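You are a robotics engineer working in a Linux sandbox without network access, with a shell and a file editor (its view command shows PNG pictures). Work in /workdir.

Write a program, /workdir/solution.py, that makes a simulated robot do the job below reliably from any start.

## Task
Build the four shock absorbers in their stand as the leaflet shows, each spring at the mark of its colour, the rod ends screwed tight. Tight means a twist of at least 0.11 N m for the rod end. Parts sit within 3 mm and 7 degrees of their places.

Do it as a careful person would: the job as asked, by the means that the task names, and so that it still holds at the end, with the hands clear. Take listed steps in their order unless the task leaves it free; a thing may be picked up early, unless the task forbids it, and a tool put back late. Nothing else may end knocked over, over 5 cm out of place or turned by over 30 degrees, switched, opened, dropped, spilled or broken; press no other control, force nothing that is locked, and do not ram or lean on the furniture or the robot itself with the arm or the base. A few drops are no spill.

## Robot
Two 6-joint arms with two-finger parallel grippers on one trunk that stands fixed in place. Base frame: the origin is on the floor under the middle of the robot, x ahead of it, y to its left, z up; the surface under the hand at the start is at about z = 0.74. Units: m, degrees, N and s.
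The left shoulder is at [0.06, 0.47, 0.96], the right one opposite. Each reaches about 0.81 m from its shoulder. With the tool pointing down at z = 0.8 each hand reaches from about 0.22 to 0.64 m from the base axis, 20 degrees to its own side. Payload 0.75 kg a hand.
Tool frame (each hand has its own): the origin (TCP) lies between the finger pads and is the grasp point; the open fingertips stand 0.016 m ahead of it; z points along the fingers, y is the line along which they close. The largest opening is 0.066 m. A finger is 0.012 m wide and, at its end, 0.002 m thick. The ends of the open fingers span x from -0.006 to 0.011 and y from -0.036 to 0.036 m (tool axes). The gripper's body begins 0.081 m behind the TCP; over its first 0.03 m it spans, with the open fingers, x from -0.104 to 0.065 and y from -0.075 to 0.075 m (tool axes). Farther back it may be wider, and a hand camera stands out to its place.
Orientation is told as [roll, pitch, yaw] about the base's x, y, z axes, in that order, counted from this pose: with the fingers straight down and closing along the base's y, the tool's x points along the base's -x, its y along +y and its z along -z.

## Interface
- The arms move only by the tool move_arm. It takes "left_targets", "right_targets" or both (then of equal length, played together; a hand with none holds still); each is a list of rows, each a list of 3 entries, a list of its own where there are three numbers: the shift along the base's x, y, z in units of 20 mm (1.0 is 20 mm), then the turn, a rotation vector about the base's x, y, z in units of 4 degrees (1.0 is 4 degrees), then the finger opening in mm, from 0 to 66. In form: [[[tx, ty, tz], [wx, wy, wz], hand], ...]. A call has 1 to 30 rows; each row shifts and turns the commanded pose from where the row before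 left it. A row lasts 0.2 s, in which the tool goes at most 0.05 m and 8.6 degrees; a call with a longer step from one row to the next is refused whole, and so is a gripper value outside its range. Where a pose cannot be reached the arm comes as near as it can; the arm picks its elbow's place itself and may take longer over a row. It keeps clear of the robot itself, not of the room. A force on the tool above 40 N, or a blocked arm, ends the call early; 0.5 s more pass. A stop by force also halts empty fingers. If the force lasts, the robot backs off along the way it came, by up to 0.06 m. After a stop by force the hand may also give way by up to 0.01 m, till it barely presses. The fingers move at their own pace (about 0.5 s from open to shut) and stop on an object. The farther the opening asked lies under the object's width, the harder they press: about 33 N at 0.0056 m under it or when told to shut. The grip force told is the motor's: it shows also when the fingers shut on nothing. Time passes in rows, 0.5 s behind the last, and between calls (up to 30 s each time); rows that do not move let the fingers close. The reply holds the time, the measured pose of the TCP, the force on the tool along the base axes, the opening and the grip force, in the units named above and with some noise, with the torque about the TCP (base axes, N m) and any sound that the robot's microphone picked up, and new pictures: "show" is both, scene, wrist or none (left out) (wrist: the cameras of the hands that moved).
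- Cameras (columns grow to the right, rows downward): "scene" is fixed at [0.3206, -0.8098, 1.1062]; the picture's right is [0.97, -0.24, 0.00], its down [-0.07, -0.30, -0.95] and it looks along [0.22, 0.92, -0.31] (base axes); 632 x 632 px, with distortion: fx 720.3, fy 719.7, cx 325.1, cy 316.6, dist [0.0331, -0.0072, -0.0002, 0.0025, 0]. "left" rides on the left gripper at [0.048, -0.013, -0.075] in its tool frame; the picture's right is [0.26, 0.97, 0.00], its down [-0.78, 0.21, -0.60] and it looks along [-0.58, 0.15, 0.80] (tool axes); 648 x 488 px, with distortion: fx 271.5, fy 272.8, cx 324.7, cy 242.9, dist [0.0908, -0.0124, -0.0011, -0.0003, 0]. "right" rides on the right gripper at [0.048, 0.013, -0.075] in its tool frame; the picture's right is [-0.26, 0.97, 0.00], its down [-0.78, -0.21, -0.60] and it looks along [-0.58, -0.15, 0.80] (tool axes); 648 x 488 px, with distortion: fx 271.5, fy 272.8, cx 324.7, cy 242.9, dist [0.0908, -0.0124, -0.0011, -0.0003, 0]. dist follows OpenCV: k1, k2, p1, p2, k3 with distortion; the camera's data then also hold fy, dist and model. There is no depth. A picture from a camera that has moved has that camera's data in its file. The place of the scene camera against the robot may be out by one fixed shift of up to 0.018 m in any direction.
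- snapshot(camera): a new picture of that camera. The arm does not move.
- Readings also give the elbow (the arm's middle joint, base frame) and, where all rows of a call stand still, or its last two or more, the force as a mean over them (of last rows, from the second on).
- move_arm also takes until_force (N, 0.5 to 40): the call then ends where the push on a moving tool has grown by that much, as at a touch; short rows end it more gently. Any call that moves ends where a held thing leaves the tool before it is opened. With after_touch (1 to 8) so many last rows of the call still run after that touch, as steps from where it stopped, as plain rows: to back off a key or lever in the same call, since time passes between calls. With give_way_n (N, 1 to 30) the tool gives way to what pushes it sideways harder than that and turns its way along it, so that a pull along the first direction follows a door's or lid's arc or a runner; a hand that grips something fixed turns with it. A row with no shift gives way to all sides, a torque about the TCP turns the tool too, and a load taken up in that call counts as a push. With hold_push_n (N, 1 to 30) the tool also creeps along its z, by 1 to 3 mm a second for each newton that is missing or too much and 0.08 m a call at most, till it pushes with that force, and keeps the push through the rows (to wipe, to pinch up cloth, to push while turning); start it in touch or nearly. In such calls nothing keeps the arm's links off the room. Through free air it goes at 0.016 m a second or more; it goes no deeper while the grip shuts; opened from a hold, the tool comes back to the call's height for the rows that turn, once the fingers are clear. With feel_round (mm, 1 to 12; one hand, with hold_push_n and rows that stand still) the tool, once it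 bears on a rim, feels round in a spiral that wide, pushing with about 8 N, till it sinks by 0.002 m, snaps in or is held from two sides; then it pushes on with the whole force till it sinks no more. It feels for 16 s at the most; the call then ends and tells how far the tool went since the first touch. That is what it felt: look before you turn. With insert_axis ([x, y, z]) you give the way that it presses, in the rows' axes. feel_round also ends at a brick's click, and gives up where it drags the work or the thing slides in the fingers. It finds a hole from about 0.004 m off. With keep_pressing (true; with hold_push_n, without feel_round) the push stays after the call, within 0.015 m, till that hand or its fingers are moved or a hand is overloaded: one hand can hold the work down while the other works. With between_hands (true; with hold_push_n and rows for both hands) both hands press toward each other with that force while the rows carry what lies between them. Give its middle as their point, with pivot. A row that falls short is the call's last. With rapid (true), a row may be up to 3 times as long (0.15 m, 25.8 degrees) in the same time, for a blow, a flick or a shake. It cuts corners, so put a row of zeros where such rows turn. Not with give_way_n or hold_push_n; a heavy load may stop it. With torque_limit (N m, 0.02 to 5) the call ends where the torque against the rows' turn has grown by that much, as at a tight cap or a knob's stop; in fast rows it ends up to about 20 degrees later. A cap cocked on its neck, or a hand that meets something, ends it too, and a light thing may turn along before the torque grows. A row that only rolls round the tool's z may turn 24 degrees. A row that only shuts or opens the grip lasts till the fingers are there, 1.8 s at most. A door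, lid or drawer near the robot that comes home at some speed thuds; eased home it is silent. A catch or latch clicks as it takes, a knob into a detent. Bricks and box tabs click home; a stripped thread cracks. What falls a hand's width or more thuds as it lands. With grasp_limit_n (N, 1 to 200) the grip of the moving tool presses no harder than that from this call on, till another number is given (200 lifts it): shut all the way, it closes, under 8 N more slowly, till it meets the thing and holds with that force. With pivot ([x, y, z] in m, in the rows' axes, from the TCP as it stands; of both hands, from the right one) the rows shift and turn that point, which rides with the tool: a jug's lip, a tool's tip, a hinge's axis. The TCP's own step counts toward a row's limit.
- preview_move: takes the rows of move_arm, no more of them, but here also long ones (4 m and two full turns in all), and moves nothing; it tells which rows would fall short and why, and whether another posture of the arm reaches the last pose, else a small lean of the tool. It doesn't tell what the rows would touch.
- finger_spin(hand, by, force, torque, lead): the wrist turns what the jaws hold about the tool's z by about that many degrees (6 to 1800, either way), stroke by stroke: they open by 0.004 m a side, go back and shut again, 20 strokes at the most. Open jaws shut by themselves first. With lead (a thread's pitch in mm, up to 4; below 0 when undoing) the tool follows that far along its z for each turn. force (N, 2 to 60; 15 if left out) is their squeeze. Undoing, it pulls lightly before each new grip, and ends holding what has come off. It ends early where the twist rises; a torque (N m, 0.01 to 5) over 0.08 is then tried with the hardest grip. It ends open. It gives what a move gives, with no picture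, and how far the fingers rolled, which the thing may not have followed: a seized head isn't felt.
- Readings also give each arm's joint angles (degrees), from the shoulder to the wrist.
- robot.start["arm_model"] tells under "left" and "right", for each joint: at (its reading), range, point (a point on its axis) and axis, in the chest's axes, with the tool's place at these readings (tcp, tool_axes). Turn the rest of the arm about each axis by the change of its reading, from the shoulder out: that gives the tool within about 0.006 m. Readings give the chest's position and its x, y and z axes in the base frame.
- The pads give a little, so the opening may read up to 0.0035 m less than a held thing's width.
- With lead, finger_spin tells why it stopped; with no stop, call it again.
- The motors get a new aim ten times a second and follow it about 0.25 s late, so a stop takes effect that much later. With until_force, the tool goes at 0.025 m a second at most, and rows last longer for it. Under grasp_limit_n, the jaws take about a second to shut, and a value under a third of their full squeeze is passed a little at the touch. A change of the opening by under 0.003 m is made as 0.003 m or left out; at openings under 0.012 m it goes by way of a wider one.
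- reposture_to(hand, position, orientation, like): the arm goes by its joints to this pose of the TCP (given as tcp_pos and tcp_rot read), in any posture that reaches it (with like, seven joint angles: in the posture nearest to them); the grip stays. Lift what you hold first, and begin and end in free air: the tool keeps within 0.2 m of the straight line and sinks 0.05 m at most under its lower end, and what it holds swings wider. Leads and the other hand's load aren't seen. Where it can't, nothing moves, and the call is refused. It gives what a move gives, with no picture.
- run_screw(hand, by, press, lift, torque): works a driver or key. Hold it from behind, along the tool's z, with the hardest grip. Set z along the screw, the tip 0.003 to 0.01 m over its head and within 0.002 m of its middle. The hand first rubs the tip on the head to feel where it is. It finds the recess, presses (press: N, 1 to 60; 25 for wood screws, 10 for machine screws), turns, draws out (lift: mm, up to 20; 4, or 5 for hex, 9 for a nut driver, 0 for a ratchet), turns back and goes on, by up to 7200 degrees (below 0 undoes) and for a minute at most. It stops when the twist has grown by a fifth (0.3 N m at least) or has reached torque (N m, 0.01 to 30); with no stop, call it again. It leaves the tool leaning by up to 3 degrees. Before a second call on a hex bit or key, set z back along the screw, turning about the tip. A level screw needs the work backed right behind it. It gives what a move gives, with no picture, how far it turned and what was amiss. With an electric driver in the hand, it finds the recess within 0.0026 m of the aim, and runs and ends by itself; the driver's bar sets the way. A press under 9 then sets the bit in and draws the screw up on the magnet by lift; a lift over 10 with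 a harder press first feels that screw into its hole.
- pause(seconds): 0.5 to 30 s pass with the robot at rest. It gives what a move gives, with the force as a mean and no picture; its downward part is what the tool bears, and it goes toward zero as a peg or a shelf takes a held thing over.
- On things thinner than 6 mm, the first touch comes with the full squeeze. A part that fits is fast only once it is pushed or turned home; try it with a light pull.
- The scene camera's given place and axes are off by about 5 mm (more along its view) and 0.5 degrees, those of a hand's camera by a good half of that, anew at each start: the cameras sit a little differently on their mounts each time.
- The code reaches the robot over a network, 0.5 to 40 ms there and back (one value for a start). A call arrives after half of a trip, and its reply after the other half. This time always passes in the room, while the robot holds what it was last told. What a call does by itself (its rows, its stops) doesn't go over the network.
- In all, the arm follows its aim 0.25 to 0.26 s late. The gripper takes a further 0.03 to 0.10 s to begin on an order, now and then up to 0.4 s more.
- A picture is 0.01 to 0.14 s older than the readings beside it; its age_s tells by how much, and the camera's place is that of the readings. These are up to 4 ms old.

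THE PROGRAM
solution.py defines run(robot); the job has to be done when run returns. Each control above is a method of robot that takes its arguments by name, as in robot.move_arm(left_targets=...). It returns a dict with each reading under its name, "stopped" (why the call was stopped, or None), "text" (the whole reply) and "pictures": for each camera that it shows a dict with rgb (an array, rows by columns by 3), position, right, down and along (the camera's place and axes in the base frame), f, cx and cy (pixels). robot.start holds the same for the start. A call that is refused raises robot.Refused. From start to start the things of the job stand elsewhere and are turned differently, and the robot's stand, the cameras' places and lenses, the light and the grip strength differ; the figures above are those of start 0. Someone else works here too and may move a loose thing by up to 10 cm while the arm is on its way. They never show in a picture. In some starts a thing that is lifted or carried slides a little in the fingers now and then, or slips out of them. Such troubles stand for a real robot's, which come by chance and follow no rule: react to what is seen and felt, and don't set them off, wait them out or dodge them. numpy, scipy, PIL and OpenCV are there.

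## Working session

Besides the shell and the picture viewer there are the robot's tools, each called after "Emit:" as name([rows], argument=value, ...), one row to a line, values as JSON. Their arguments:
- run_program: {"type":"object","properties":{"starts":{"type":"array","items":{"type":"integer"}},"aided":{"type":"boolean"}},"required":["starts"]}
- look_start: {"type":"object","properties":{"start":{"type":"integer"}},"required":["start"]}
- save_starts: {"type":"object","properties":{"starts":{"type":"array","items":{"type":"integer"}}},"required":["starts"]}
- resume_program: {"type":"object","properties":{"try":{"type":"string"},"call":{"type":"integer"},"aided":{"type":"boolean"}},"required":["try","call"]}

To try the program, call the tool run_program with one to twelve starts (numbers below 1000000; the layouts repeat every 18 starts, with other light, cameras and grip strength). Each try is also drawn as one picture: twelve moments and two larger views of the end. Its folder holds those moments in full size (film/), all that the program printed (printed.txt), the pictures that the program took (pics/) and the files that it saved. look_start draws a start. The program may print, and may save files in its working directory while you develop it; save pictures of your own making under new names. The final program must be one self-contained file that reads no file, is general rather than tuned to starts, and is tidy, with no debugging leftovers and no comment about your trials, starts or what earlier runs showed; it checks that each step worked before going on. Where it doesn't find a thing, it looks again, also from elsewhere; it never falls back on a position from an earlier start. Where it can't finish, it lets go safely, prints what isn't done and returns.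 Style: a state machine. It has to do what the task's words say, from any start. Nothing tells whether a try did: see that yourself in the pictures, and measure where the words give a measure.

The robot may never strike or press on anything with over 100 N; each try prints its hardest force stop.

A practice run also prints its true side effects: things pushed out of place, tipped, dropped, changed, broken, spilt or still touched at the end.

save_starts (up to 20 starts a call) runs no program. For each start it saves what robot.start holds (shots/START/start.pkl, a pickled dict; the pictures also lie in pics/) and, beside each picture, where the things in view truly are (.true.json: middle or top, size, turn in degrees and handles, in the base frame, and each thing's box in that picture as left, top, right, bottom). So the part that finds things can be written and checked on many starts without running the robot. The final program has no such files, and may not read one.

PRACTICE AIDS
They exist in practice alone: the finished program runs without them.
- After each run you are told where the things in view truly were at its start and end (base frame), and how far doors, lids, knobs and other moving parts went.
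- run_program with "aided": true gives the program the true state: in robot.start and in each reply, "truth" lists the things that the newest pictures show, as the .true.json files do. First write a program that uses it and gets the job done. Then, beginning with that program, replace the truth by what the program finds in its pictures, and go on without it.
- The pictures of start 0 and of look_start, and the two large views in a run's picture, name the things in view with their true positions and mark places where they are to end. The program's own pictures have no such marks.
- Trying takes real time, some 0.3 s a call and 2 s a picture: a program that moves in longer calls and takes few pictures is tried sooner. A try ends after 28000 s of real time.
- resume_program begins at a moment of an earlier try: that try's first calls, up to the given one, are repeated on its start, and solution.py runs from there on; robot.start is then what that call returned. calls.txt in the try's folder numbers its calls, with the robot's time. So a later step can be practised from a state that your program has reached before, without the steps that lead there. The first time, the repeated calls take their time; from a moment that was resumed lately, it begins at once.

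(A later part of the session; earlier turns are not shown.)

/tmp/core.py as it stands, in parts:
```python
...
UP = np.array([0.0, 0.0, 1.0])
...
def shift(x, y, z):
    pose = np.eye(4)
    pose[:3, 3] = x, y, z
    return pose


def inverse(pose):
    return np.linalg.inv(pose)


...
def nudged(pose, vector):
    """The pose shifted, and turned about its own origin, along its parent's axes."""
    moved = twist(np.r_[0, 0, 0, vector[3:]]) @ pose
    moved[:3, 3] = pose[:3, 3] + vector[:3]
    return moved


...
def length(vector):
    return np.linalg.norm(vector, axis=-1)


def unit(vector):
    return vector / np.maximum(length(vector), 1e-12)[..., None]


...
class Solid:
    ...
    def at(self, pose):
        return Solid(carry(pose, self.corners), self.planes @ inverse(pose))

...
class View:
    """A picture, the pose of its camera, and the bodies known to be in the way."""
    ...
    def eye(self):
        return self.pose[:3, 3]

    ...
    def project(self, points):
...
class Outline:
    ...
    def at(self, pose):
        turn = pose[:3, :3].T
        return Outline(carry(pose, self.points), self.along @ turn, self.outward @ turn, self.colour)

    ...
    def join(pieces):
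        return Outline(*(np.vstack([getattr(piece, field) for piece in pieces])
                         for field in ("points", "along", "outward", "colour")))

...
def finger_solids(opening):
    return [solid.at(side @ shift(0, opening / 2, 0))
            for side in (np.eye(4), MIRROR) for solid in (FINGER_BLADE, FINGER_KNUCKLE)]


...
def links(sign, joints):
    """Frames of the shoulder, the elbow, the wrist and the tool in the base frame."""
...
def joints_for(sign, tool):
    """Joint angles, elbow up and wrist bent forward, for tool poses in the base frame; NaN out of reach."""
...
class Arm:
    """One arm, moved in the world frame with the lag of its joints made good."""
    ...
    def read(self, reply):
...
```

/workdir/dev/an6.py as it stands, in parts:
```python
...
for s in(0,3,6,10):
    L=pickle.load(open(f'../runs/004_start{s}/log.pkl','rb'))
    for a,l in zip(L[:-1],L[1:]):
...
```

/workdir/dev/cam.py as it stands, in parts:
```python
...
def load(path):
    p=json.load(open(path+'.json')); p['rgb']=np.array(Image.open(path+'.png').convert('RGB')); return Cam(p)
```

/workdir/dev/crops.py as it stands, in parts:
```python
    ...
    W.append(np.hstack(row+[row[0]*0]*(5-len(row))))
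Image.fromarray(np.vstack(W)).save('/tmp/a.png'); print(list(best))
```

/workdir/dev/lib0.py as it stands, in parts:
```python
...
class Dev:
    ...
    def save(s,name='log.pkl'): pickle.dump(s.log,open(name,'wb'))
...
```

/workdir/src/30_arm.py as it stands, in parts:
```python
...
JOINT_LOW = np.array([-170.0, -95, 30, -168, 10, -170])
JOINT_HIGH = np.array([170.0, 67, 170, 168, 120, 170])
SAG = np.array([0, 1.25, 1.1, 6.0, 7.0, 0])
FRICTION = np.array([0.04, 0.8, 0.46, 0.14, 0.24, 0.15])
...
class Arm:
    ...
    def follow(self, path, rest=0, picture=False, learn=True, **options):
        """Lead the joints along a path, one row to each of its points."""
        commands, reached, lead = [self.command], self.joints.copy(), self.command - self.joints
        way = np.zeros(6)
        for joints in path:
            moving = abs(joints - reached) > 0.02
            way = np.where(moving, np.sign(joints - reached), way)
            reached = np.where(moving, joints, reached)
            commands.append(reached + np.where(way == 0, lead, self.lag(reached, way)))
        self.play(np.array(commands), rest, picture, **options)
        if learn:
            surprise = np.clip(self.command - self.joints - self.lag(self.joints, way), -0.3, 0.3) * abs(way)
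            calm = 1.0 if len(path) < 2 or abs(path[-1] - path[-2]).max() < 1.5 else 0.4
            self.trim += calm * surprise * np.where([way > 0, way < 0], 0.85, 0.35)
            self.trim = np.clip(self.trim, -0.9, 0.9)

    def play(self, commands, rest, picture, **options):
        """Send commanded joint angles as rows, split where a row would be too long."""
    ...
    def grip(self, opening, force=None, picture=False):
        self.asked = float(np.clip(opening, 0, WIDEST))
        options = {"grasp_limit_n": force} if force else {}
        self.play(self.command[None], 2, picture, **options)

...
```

Emit:
run_program(starts=[0], aided=true)

```text
start 0: the program ran to its end; ended at 101 s after 48 calls; force stops 0; side effects: sh damper1 is still touched; picture: runs/007_start0/film.png
truly, at the start (base frame, m): shock damper middle [0.489, 0.146, 0.766], turned -90.0 degrees; preload collar middle [0.389, 0.193, 0.753], turned -85.0 degrees; coil spring middle [0.572, -0.075, 0.778], turned -75.0 degrees; spring cup middle [0.386, 0.033, 0.756], turned 118.0 degrees; shock damper middle [0.489, 0.194, 0.766], turned -90.0 degrees; preload collar middle [0.561, 0.03, 0.753], turned 138.0 degrees; coil spring middle [0.552, -0.172, 0.778], turned -90.0 degrees; spring cup middle [0.354, -0.019, 0.756], turned -120.0 degrees; shock damper middle [0.489, 0.242, 0.766], turned -90.0 degrees; preload collar middle [0.393, 0.247, 0.753], turned 37.0 degrees; coil spring middle [0.552, -0.22, 0.778], turned -90.0 degrees; spring cup middle [0.622, -0.211, 0.756], turned -2.0 degrees; shock damper middle [0.489, 0.29, 0.766], turned -90.0 degrees; preload collar middle [0.372, 0.29, 0.753], turned -90.0 degrees; coil spring middle [0.525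, -0.285, 0.778], turned 163.0 degrees; spring cup middle [0.478, -0.342, 0.747], turned -9.0 degrees
truly, at the end (base frame, m): shock damper middle [0.504, -0.05, 0.832], turned -97.0 degrees; preload collar middle [0.389, 0.193, 0.753], turned -85.0 degrees; coil spring middle [0.572, -0.074, 0.778], turned -75.0 degrees; spring cup middle [0.386, 0.033, 0.756], turned 118.0 degrees; shock damper middle [0.489, 0.195, 0.766], turned -90.0 degrees; preload collar middle [0.561, 0.03, 0.753], turned 138.0 degrees; coil spring middle [0.552, -0.171, 0.778], turned -90.0 degrees; spring cup middle [0.354, -0.019, 0.756], turned -120.0 degrees; preload collar middle [0.393, 0.247, 0.753], turned 37.0 degrees; coil spring middle [0.552, -0.219, 0.778], turned -90.0 degrees; spring cup middle [0.622, -0.21, 0.756], turned -2.0 degrees; preload collar middle [0.372, 0.29, 0.753], turned -90.0 degrees; coil spring middle [0.525, -0.285, 0.778], turned 163.0 degrees; spring cup middle [0.478, -0.342, 0.747], turned -9.0 degrees; rod end middle [0.384, -0.065, 0.754], turned -25.0 degrees; rod end middle [0.369, -0.174, 0.754], turned -113.0 degrees
mount True
mount True
cal left True [ 1.65  0.42 -2.6  -0.45 -0.09 -2.41]
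cal left True [-3.09 -1.2  -2.02 -0.16 -0.18 -0.37]
cal left True [-0.42 -0.76  0.87 -0.33  0.41 -0.23]
cal left True [-0.67  0.56 -0.82 -0.01 -0.17  0.  ]
cal left True [ 0.73 -0.44  0.63  0.11  0.26 -0.02]
cal right True [-5.04  0.93 -1.72  3.74 -0.84  1.45]
cal right True [-2.91  3.35 -1.87 -0.02 -0.53  0.56]
cal right False [ 0.  0.  0. -0.  0. -0.]
cal right True [0.45 0.09 0.36 0.12 0.12 0.08]
cal right True [ 0.67  0.61 -0.03  0.05  0.2   0.13]
CK setup 14
[[ -0.84   0.    -0.54   0.34]
 [  0.19   0.94  -0.29 137.93]
 [  0.51  -0.34  -0.79  22.3 ]
 [  0.     0.     0.     1.  ]] [ 26.04  71.33  31.82  30.15 100.37  21.44]
hover t=55 n=15 l p=[ -2.75 135.89  69.75] err=[-3.09 -2.04  2.45 -0.13 -0.14 -0.06] w=36.0 f=0.1 | damper [  2. 136.  17.] tilt 90 yaw -90.0
down t=67 n=26 l p=[ -2.78 138.7   21.54] err=[-3.11  0.77 -0.77  0.27  0.48  0.09] w=35.9 f=0.1
shut t=74 n=28 l p=[ -2.18 137.5   21.45] err=[-2.52 -0.43 -0.85 -0.38  0.2   0.16] w=16.6 f=19.9 | damper [  4. 137.  17.] tilt 90 yaw -90.0
up t=77 n=29 l p=[ -2.72 140.9   71.82] w=16.6 f=19.5 | damper [  3. 141.  67.] tilt 90 yaw -90.0
CK picked 29
  sight above False [ 0.  0.  0.  0. -0.  0.]
above t=89 n=36 l p=[ 11.95 -56.07  95.28] err=[17.25 14.    0.44 -1.9   0.52  3.12] w=16.6 f=19.4 | damper [ 20. -57. 108.] tilt 2 yaw -96.0
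  sight side True [-1.11 -0.03 -3.98  0.45 -0.73  0.11]
  sight near False [ 0.  0.  0.  0. -0.  0.]
near t=100 n=47 l p=[  8.94 -58.8   70.97] err=[14.24 11.27 -0.87 -0.87  0.41  2.01] w=16.6 f=19.0 | damper [ 15. -58.  83.] tilt 1 yaw -97.0
  sight side True [-0.18  0.48 -1.91  0.19 -0.35  0.09]
CK end 48
```

```bash
cd /workdir; cat > dev/logs.py <<'E'
import glob, pickle, zlib, json, os, sys
import numpy as np
from PIL import Image
exec(open('/workdir/dev/core_loader.py').read())
def records(run):
    f = open(run + '/log.pkl', 'rb'); o = []
    while True:
        try: o.append(pickle.load(f))
        except Exception: return o
_idx = {}
def picture(run, crc):
    if run not in _idx:
        c = run + '/crc.json'
        if not os.path.exists(c):
            json.dump({zlib.crc32(np.array(Image.open(p).convert('RGB')).tobytes()): p for p in glob.glob(run + '/pics/*.png')}, open(c, 'w'))
        _idx[run] = json.load(open(c))
    p = _idx[run][str(crc)]; d = json.load(open(p[:-3] + 'json')); d['rgb'] = np.array(Image.open(p).convert('RGB')); return d
def view_of(run, r):
    return View(picture(run, r['crc']), r['pose'], [s.at(r['pose'] @ inverse(r['mount'])) for s in finger_solids(r['opening'])])
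def views(run, word=''):
    return [r for r in records(run) if r['kind'] == 'view' and word in r['tag']]
def sheet(ims, cols, name='/tmp/a.png'):
    h = max(i.shape[0] for i in ims); w = max(i.shape[1] for i in ims); ims = [np.pad(i, ((0, h - i.shape[0]), (0, w - i.shape[1]), (0, 0))) for i in ims]
    ims += [ims[0] * 0] * (-len(ims) % cols)
    Image.fromarray(np.vstack([np.hstack(ims[i:i + cols]) for i in range(0, len(ims), cols)]).astype('u1')).save(name)
def bright(rgb, g=0.7): return (255 * (np.clip(rgb, 0, 255) / 255.) ** g).astype('u1')
def label(im, t):
    im = np.ascontiguousarray(im); cv2.putText(im, t, (3, 14), 0, .5, (0, 255, 0), 1); return im
def crop(v, P, half, size=400, pts=None, g=0.7):
    """upright perspective crop around a world point, half width in mm"""
    P = np.array(P, float); f = unit(P - v.eye); a = unit(np.cross(f, UP)); b = np.cross(f, a); t = np.linspace(-half, half, size)
    uv = v.project(P + a * t[None, :, None] + b * t[:, None, None]).astype('f4')
    im = bright(cv2.remap(v.rgb, uv[..., 0], uv[..., 1], cv2.INTER_CUBIC), g)
    for Q, col in pts or []:
        if not len(Q): continue
        d = np.atleast_2d(Q) - v.eye; d = d / (d @ f)[:, None] * length(P - v.eye)
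        for x, y in zip(d @ a, d @ b): cv2.circle(im, (int(round((x + half) / 2 / half * (size - 1) * 16)), int(round((y + half) / 2 / half * (size - 1) * 16))), 14, col, -1, cv2.LINE_AA, 4)
    return im
E
cat > dev/core_loader.py <<'E'
import glob as _g
exec(compile(''.join(open(f).read() for f in sorted(_g.glob('/workdir/src/[0-9]*.py'))), '/tmp/core.py', 'exec'))
open('/tmp/core.py', 'w').write(''.join(open(f).read() for f in sorted(_g.glob('/workdir/src/[0-9]*.py'))))
np.set_printoptions(precision=2, suppress=True, linewidth=200)
E
cat > /tmp/t.py <<'E'
exec(open('/workdir/dev/logs.py').read())
run='/workdir/runs/007_start0'
for r in records(run):
    if r['kind']=='call' and 14<r['n']<44:
        p=r['rep']; a=r['args']; print(r['n'],p['clock'],len(a.get('left_targets',[])),p['left_joint angles'],p['left_ft_force'],[ (k,p[k]) for k in p if 'reach' in k or 'clear' in k or 'short' in k], p['text'][:0])
V=[r for r in views(run) if r['tag']!='cal' and '+' not in r['tag']]
sheet([label(bright(view_of(run,r).rgb[::-1,::-1]),r['tag']) for r in V[:9]],3)
E
python /tmp/t.py
```

```text
15 55.3 15 [26.4, 65.6, 0.0, 34.2, 30.6, 103.0, 23.3] [5.0, -2.6, 4.7] [] 
16 56.9 5 [25.9, 69.6, 0.0, 33.1, 30.4, 101.0, 21.9] [-23.1, 11.7, 4.1] [] 
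17 57.8 2 [25.9, 70.7, 0.0, 31.3, 30.3, 102.2, 22.3] [-25.9, 12.4, 4.2] [] 
18 58.8 2 [26.0, 70.6, 0.0, 31.5, 30.3, 102.0, 22.2] [27.2, -13.1, -7.9] [] 
19 59.7 2 [26.0, 70.6, 0.0, 31.6, 30.3, 101.9, 22.1] [18.1, -7.0, -7.0] [] 
20 60.6 2 [26.0, 69.5, 0.0, 33.5, 30.3, 100.7, 21.6] [27.8, -12.7, -8.1] [] 
21 61.4 1 [26.0, 69.5, 0.0, 33.5, 30.3, 100.7, 21.6] [22.3, -10.2, -7.9] [] 
22 63.3 5 [26.2, 70.4, 0.0, 33.8, 29.9, 99.2, 21.1] [11.1, -5.4, 0.5] [] 
23 64.2 2 [26.1, 70.5, 0.0, 34.0, 30.3, 99.3, 21.0] [-5.9, 1.9, 2.6] [] 
24 65.2 2 [26.1, 70.5, 0.0, 34.0, 30.3, 99.3, 21.0] [-3.2, 0.7, 3.7] [] 
25 66.1 2 [26.1, 70.5, 0.0, 33.8, 30.2, 99.7, 21.2] [-24.2, 11.5, 3.8] [] 
26 67.0 2 [26.1, 70.6, 0.0, 33.6, 30.2, 99.8, 21.3] [-18.3, 8.3, 3.4] [] 
27 73.3 2 [26.0, 70.5, 0.0, 33.8, 30.6, 99.4, 20.8] [6.8, -4.4, 0.7] [] 
28 74.4 3 [26.1, 70.5, 0.0, 33.8, 30.6, 99.4, 20.9] [6.0, -4.5, 1.4] [] 
29 76.6 8 [26.0, 65.4, 0.0, 34.3, 30.5, 103.9, 23.6] [3.1, -1.9, -7.9] [] 
30 80.0 0 [25.9, 65.2, 0.0, 34.2, 30.5, 104.0, 23.6] [5.2, -2.8, -8.0] [] 
31 84.5 20 [59.0, 53.3, 0.0, 63.5, -71.3, 37.7, 96.9] [2.2, 4.6, 8.9] [] 
32 85.4 2 [59.0, 53.3, 0.0, 63.6, -71.1, 37.5, 96.8] [12.7, -13.3, -1.9] [] 
33 86.4 2 [59.0, 53.1, 0.0, 64.0, -71.3, 37.3, 96.5] [11.6, -10.0, -3.5] [] 
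34 87.3 2 [59.0, 53.0, 0.0, 64.3, -71.4, 37.0, 96.4] [12.9, -12.6, -3.7] [] 
35 88.3 2 [59.0, 52.9, 0.0, 64.6, -71.5, 36.6, 96.9] [4.5, 5.0, 8.5] [] 
36 89.0 1 [59.0, 53.0, 0.0, 64.6, -71.5, 36.6, 96.9] [4.7, 3.7, 8.7] [] 
37 89.8 0 [59.0, 53.0, 0.0, 64.6, -71.5, 36.6, 96.9] [3.6, 3.8, 9.6] [] 
38 91.6 6 [58.9, 54.9, 0.0, 63.3, -74.5, 35.8, 101.8] [-0.8, 12.1, 11.5] [] 
39 92.6 2 [59.7, 55.2, 0.0, 65.5, -74.9, 36.8, 101.8] [7.5, -3.4, 7.2] [] 
40 93.5 2 [59.4, 55.6, 0.0, 64.6, -74.2, 35.9, 100.2] [-7.0, 19.6, 7.4] [] 
41 94.5 2 [59.5, 55.8, 0.0, 64.0, -74.1, 36.8, 98.8] [-4.6, 20.6, 8.6] [] 
42 95.4 2 [59.5, 55.5, 0.0, 64.6, -74.2, 36.3, 99.5] [12.3, -11.6, -4.6] [] 
43 96.1 1 [59.5, 55.5, 0.0, 64.6, -74.2, 36.3, 99.5] [11.4, -11.3, -5.4] [] 
```

View /tmp/a.png

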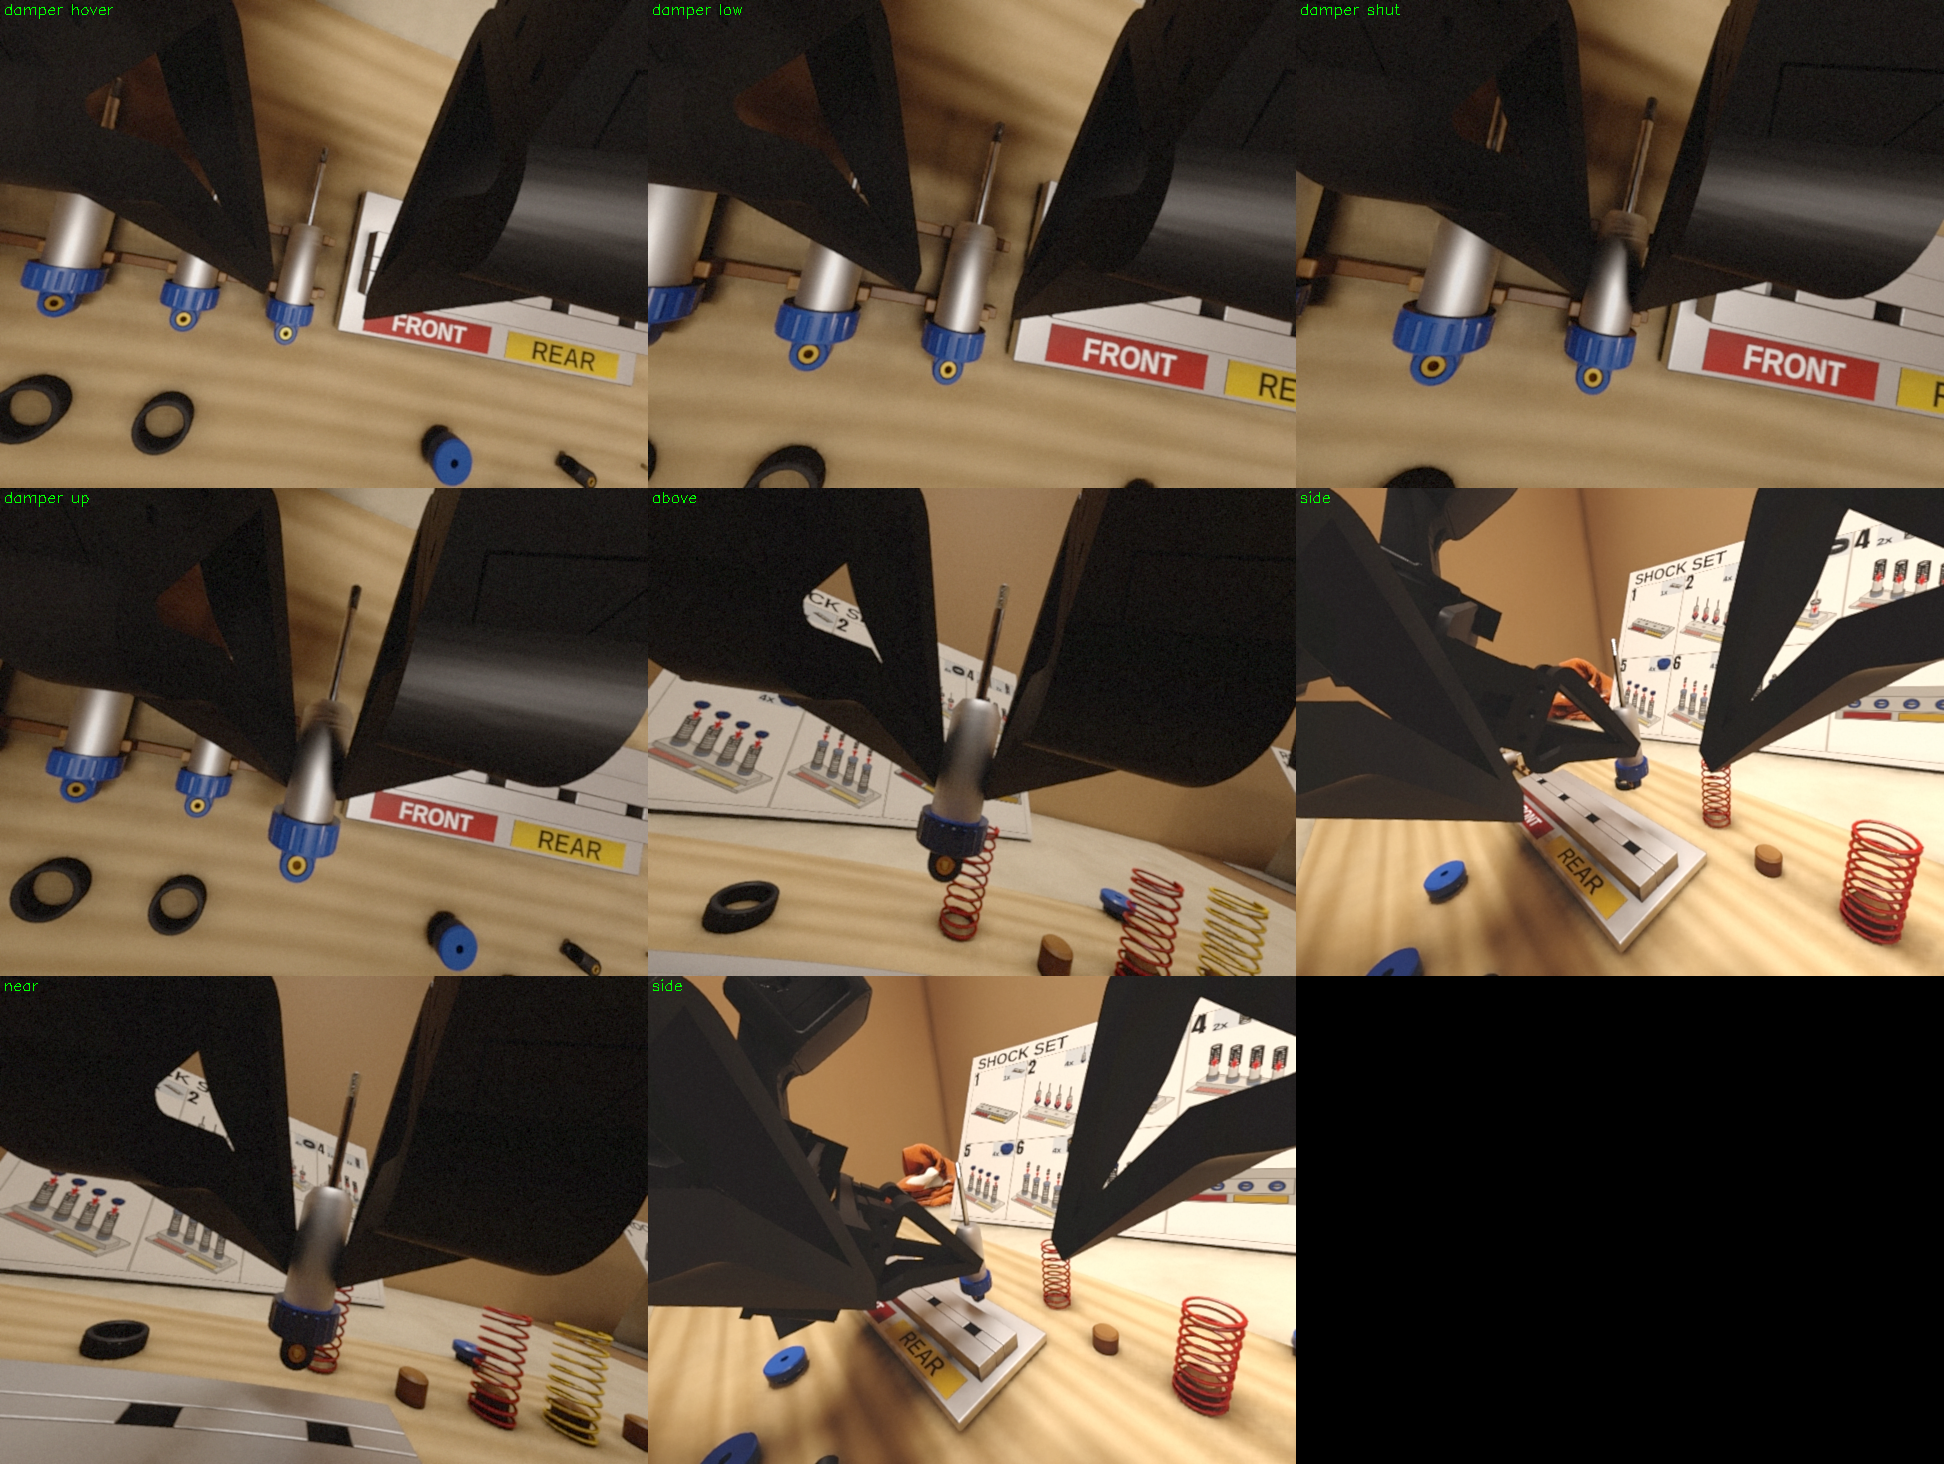

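```bash
cd /workdir; cat > /tmp/t.py <<'E'
exec(open('/workdir/dev/logs.py').read())
run='/workdir/runs/007_start0'
class Rb: pass
cmd=None
for r in records(run):
    if r['kind']=='call':
        p=r['rep']; a=r['args']
        if r['name']=='reposture_to' and a['hand']=='left': cmd=links(-1,np.delete(a['like'],2))[3]
        for row in a.get('left_targets',[]): cmd=nudged(cmd,np.r_[np.array(row[0])*20,np.array(row[1])*4])
        if cmd is not None and a.get('left_targets') and r['n']<33:
            rb=Rb(); rb.start=p; A=Arm(rb,'left',np.eye(4)); qc=joints_for(-1,cmd); print(r['n'],qc,qc-A.joints,[k for k in p if not k.startswith(('left_','right_','chest')) and k not in('stopped','clock','text','pictures','truth')])
        if r['n'] in(17,27): print(p['text'][:900])
E
python /tmp/t.py
```

```text
3 [50.75 44.85 45.99 -3.77 78.03 21.29] [ 0.11 -0.73 -0.05 -0.03 -0.75 -0.06] ["left joints allow a turn about the tool's z of"]
4 [ 39.33  24.41  99.25  33.59  25.87 -80.44] [-0.14 -1.72 -0.09  0.61 -0.47 -0.48] ["left joints allow a turn about the tool's z of"]
5 [ 62.47  37.92  83.44 -49.82  42.63 117.99] [ 0.18 -0.33 -0.94 -0.09  0.25 -0.04] ["left joints allow a turn about the tool's z of"]
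6 [50.25 31.42 79.21 -6.93 42.58 76.51] [-0.14 -2.08 -0.79 -0.06 -0.31  0.05] ["left joints allow a turn about the tool's z of"]
7 [ 47.56  38.1   71.66  -1.69  49.31 -64.31] [-0.19 -0.37 -0.66  0.32 -0.24 -0.1 ] ["left joints allow a turn about the tool's z of"]
8 [-10.12  -1.53  94.99   0.25  80.01  -0.  ] [-0.34 -1.35  0.18  0.15  0.14 -0.01] ["left joints allow a turn about the tool's z of"]
15 [ 26.07  66.23  32.44  30.85 103.73  23.41] [-0.28  0.74 -1.89  0.25  0.79  0.14] ["left joints allow a turn about the tool's z of"]
16 [ 25.65  69.65  31.53  30.5  101.25  22.  ] [-0.23  0.18 -1.89  0.13  0.49  0.09] ["left joints allow a turn about the tool's z of"]
17 [ 25.87  69.9   31.27  30.38 101.79  22.  ] [-0.   -0.66 -0.23  0.11 -0.32 -0.32] ["left joints allow a turn about the tool's z of"]
clock: 57.8
left_tcp_pos: [0.4848, 0.1546, 0.7849]
left_tcp_rot: [-21.7, 32.7, -10.0]
left_ft_force: [-25.9, 12.4, 4.2]
left_moment: [-0.19, -0.24, 0.18]
left_grip_width: 0.036
left_gripper_force: 0.0
left_joint angles: [25.9, 70.7, 0.0, 31.3, 30.3, 102.2, 22.3]
left_elbow: [0.3319, 0.3378, 1.0031]
right_tcp_pos: [0.4285, -0.5375, 1.035]
right_tcp_rot: [0.0, -5.0, -9.9]
right_ft_force: [10.6, -0.7, 0.0]
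right_moment: [-0.12, -0.23, 0.04]
right_grip_width: 0.066
right_gripper_force: 0.1
right_joint angles: [-10.4, -0.2, 0.0, 95.3, 0.1, 80.0, -0.6]
right_elbow: [0.1171, -0.4809, 1.2601]
left joints allow a turn about the tool's z of: [190.0, -150.0]
chest position: [0.0, 0.0002, 0.9601]
chest axes: [[1.0, 0.0, 0.0], [0.0, 1.0, 0.0], [0.0, 0.0, 1.0]]
18 [ 26.02  68.04  32.22  30.35 101.4   22.  ] [ 0.07 -2.61  0.71  0.07 -0.57 -0.14] ["left joints allow a turn about the tool's z of"]
19 [ 26.1   67.79  32.48  30.32 101.15  21.81] [ 0.13 -2.77  0.78  0.08 -0.64 -0.26] ["left joints allow a turn about the tool's z of"]
20 [ 26.16  67.53  32.73  30.32 100.89  21.67] [ 0.18 -1.91 -0.86  0.1   0.33  0.09] ["left joints allow a turn about the tool's z of"]
21 [ 26.16  67.53  32.73  30.32 100.89  21.67] [ 0.16 -1.86 -0.91  0.1   0.34  0.08] ["left joints allow a turn about the tool's z of"]
22 [ 26.2   70.92  31.18  30.25 100.36  21.46] [ 0.01  0.35 -2.39  0.3   1.1   0.33] ["left joints allow a turn about the tool's z of"]
23 [ 25.87  71.17  30.93  30.58 100.74  21.61] [-0.23  0.7  -3.02  0.31  1.52  0.54] ["left joints allow a turn about the tool's z of"]
24 [ 25.82  71.43  30.67  30.38 101.    21.86] [-0.27  0.98 -3.32  0.11  1.79  0.81] ["left joints allow a turn about the tool's z of"]
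25 [ 25.78  71.67  30.42  30.28 101.25  22.12] [-0.31  1.17 -3.36  0.08  1.57  0.88] ["left joints allow a turn about the tool's z of"]
26 [ 25.74  71.67  30.16  30.24 101.51  22.29] [-0.36  1.03 -3.33  0.09  1.59  0.94] ["left joints allow a turn about the tool's z of"]
27 [ 25.74  71.67  30.16  30.24 101.51  22.29] [-0.28  1.32 -4.   -0.35  2.36  1.5 ] ["left joints allow a turn about the tool's z of"]
clock: 73.3
left_tcp_pos: [0.483, 0.1518, 0.7734]
left_tcp_rot: [-22.6, 32.0, -10.3]
left_ft_force: [6.8, -4.4, 0.7]
left_mean force: [-0.68, 0.3, 3.83]
left_moment: [-0.11, -0.03, -0.08]
left_grip_width: 0.0166
left_gripper_force: 19.8
left_joint angles: [26.0, 70.5, 0.0, 33.8, 30.6, 99.4, 20.8]
left_elbow: [0.3319, 0.3371, 1.0041]
right_tcp_pos: [0.4274, -0.5375, 1.0356]
right_tcp_rot: [0.1, -5.0, -10.0]
right_ft_force: [5.7, 0.0, -0.2]
right_mean force: [5.86, -0.77, -0.15]
right_moment: [-0.08, -0.06, 0.01]
right_grip_width: 0.066
right_gripper_force: 0.0
right_joint angles: [-10.5, -0.5, 0.0, 95.4, 0.1, 80.1, -0.6]
right_elbow: [0.1158, -0.4799, 1.26]
left joints allow a turn about the tool's z of: [190.0, -150.0]
chest position: [0.0, 0.0001, 0.9601]
chest axes: [[1.0, 0.0, 0.0], [0.0, 1.0, 0.0001], [0.0, -0.0001, 1.0]]
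28 [ 25.74  71.67  30.16  30.24 101.51  22.29] [-0.31  1.27 -3.86 -0.27  2.27  1.45] ["left joints allow a turn about the tool's z of"]
29 [ 25.74  64.75  30.27  30.91 105.76  24.81] [-0.2  -0.55 -4.19  0.43  1.93  1.17] ["left joints allow a turn about the tool's z of"]
31 [ 60.8   53.38  64.04 -71.65  37.13  95.5 ] [ 1.8   0.04  0.52 -0.1  -0.57 -1.66] ["left joints allow a turn about the tool's z of"]
32 [ 61.05  51.56  64.3  -71.3   36.88  95.01] [ 2.08 -1.8   0.8  -0.24 -0.67 -1.76] ["left joints allow a turn about the tool's z of"]
```

```bash
cd /workdir; python - <<'E'
import re
s=open('src/30_arm.py').read()
s=s.replace("""JOINT_HIGH = np.array([170.0, 67, 170, 168, 120, 170])
""","""JOINT_HIGH = np.array([170.0, 67.5, 170, 168, 120, 170])
COMMAND_LOW = np.array([-174.0, -103, 16, -174, 3, -174])
COMMAND_HIGH = np.array([174.0, 69.5, 177, 174, 125, 174])
""")
s=s.replace("""        self.play(np.array(commands), rest, picture, **options)
""","""        commands[1:] = np.clip(commands[1:], COMMAND_LOW, COMMAND_HIGH)
        self.play(np.array(commands), rest, picture, **options)
""")
s=s.replace("self.play(self.command[None], 2, picture, **options)","self.play(self.command[None], 1, picture, **options)")
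open('src/30_arm.py','w').write(s)
E
cat > /tmp/t.py <<'E'
exec(open('/workdir/dev/logs.py').read())
ims=[]
for s in (0,2,3,5,16,11):
    r=pickle.load(open(f'/workdir/shots/{s}/start.pkl','rb')); T=json.load(open(f'/workdir/shots/{s}/pics/000_scene.true.json'))['things']
    d=min([t['centre'] for t in T if 'damper' in t['name']],key=lambda c:c[1]); S=np.array([d[0]*1000-2,d[1]*1000-136,749])
    p=r['pictures']['scene']; P=shift(*(np.array(p['position'])*1000-S)); P[:3,:3]=np.array([p['right'],p['down'],p['along']]).T; v=View(p,P); im=bright(v.rgb)
    def line(a,b,c=(0,255,0)):
        u=v.project(np.linspace(a,b,20)); cv2.polylines(im,[u.round().astype('i4')],False,c,1)
    C=[(-190,-300,0),(140,-300,0),(140,300,0),(-190,300,0)]
    for i in range(4): line(C[i],C[i-1])
    C=[(213,-240,-9),(213,180,-9),(213+100,180,270),(213+100,-240,270)]
    for i in range(4): line(C[i],C[i-1],(255,0,255))
    for z in(-9,90):
        C=[(160,280,z),(160,460,z),(330,460,z),(330,280,z)]
        for i in range(4): line(C[i],C[i-1],(0,255,255))
    ims.append(im)
sheet(ims,3)
E
python /tmp/t.py
```

```text
(no output)
```

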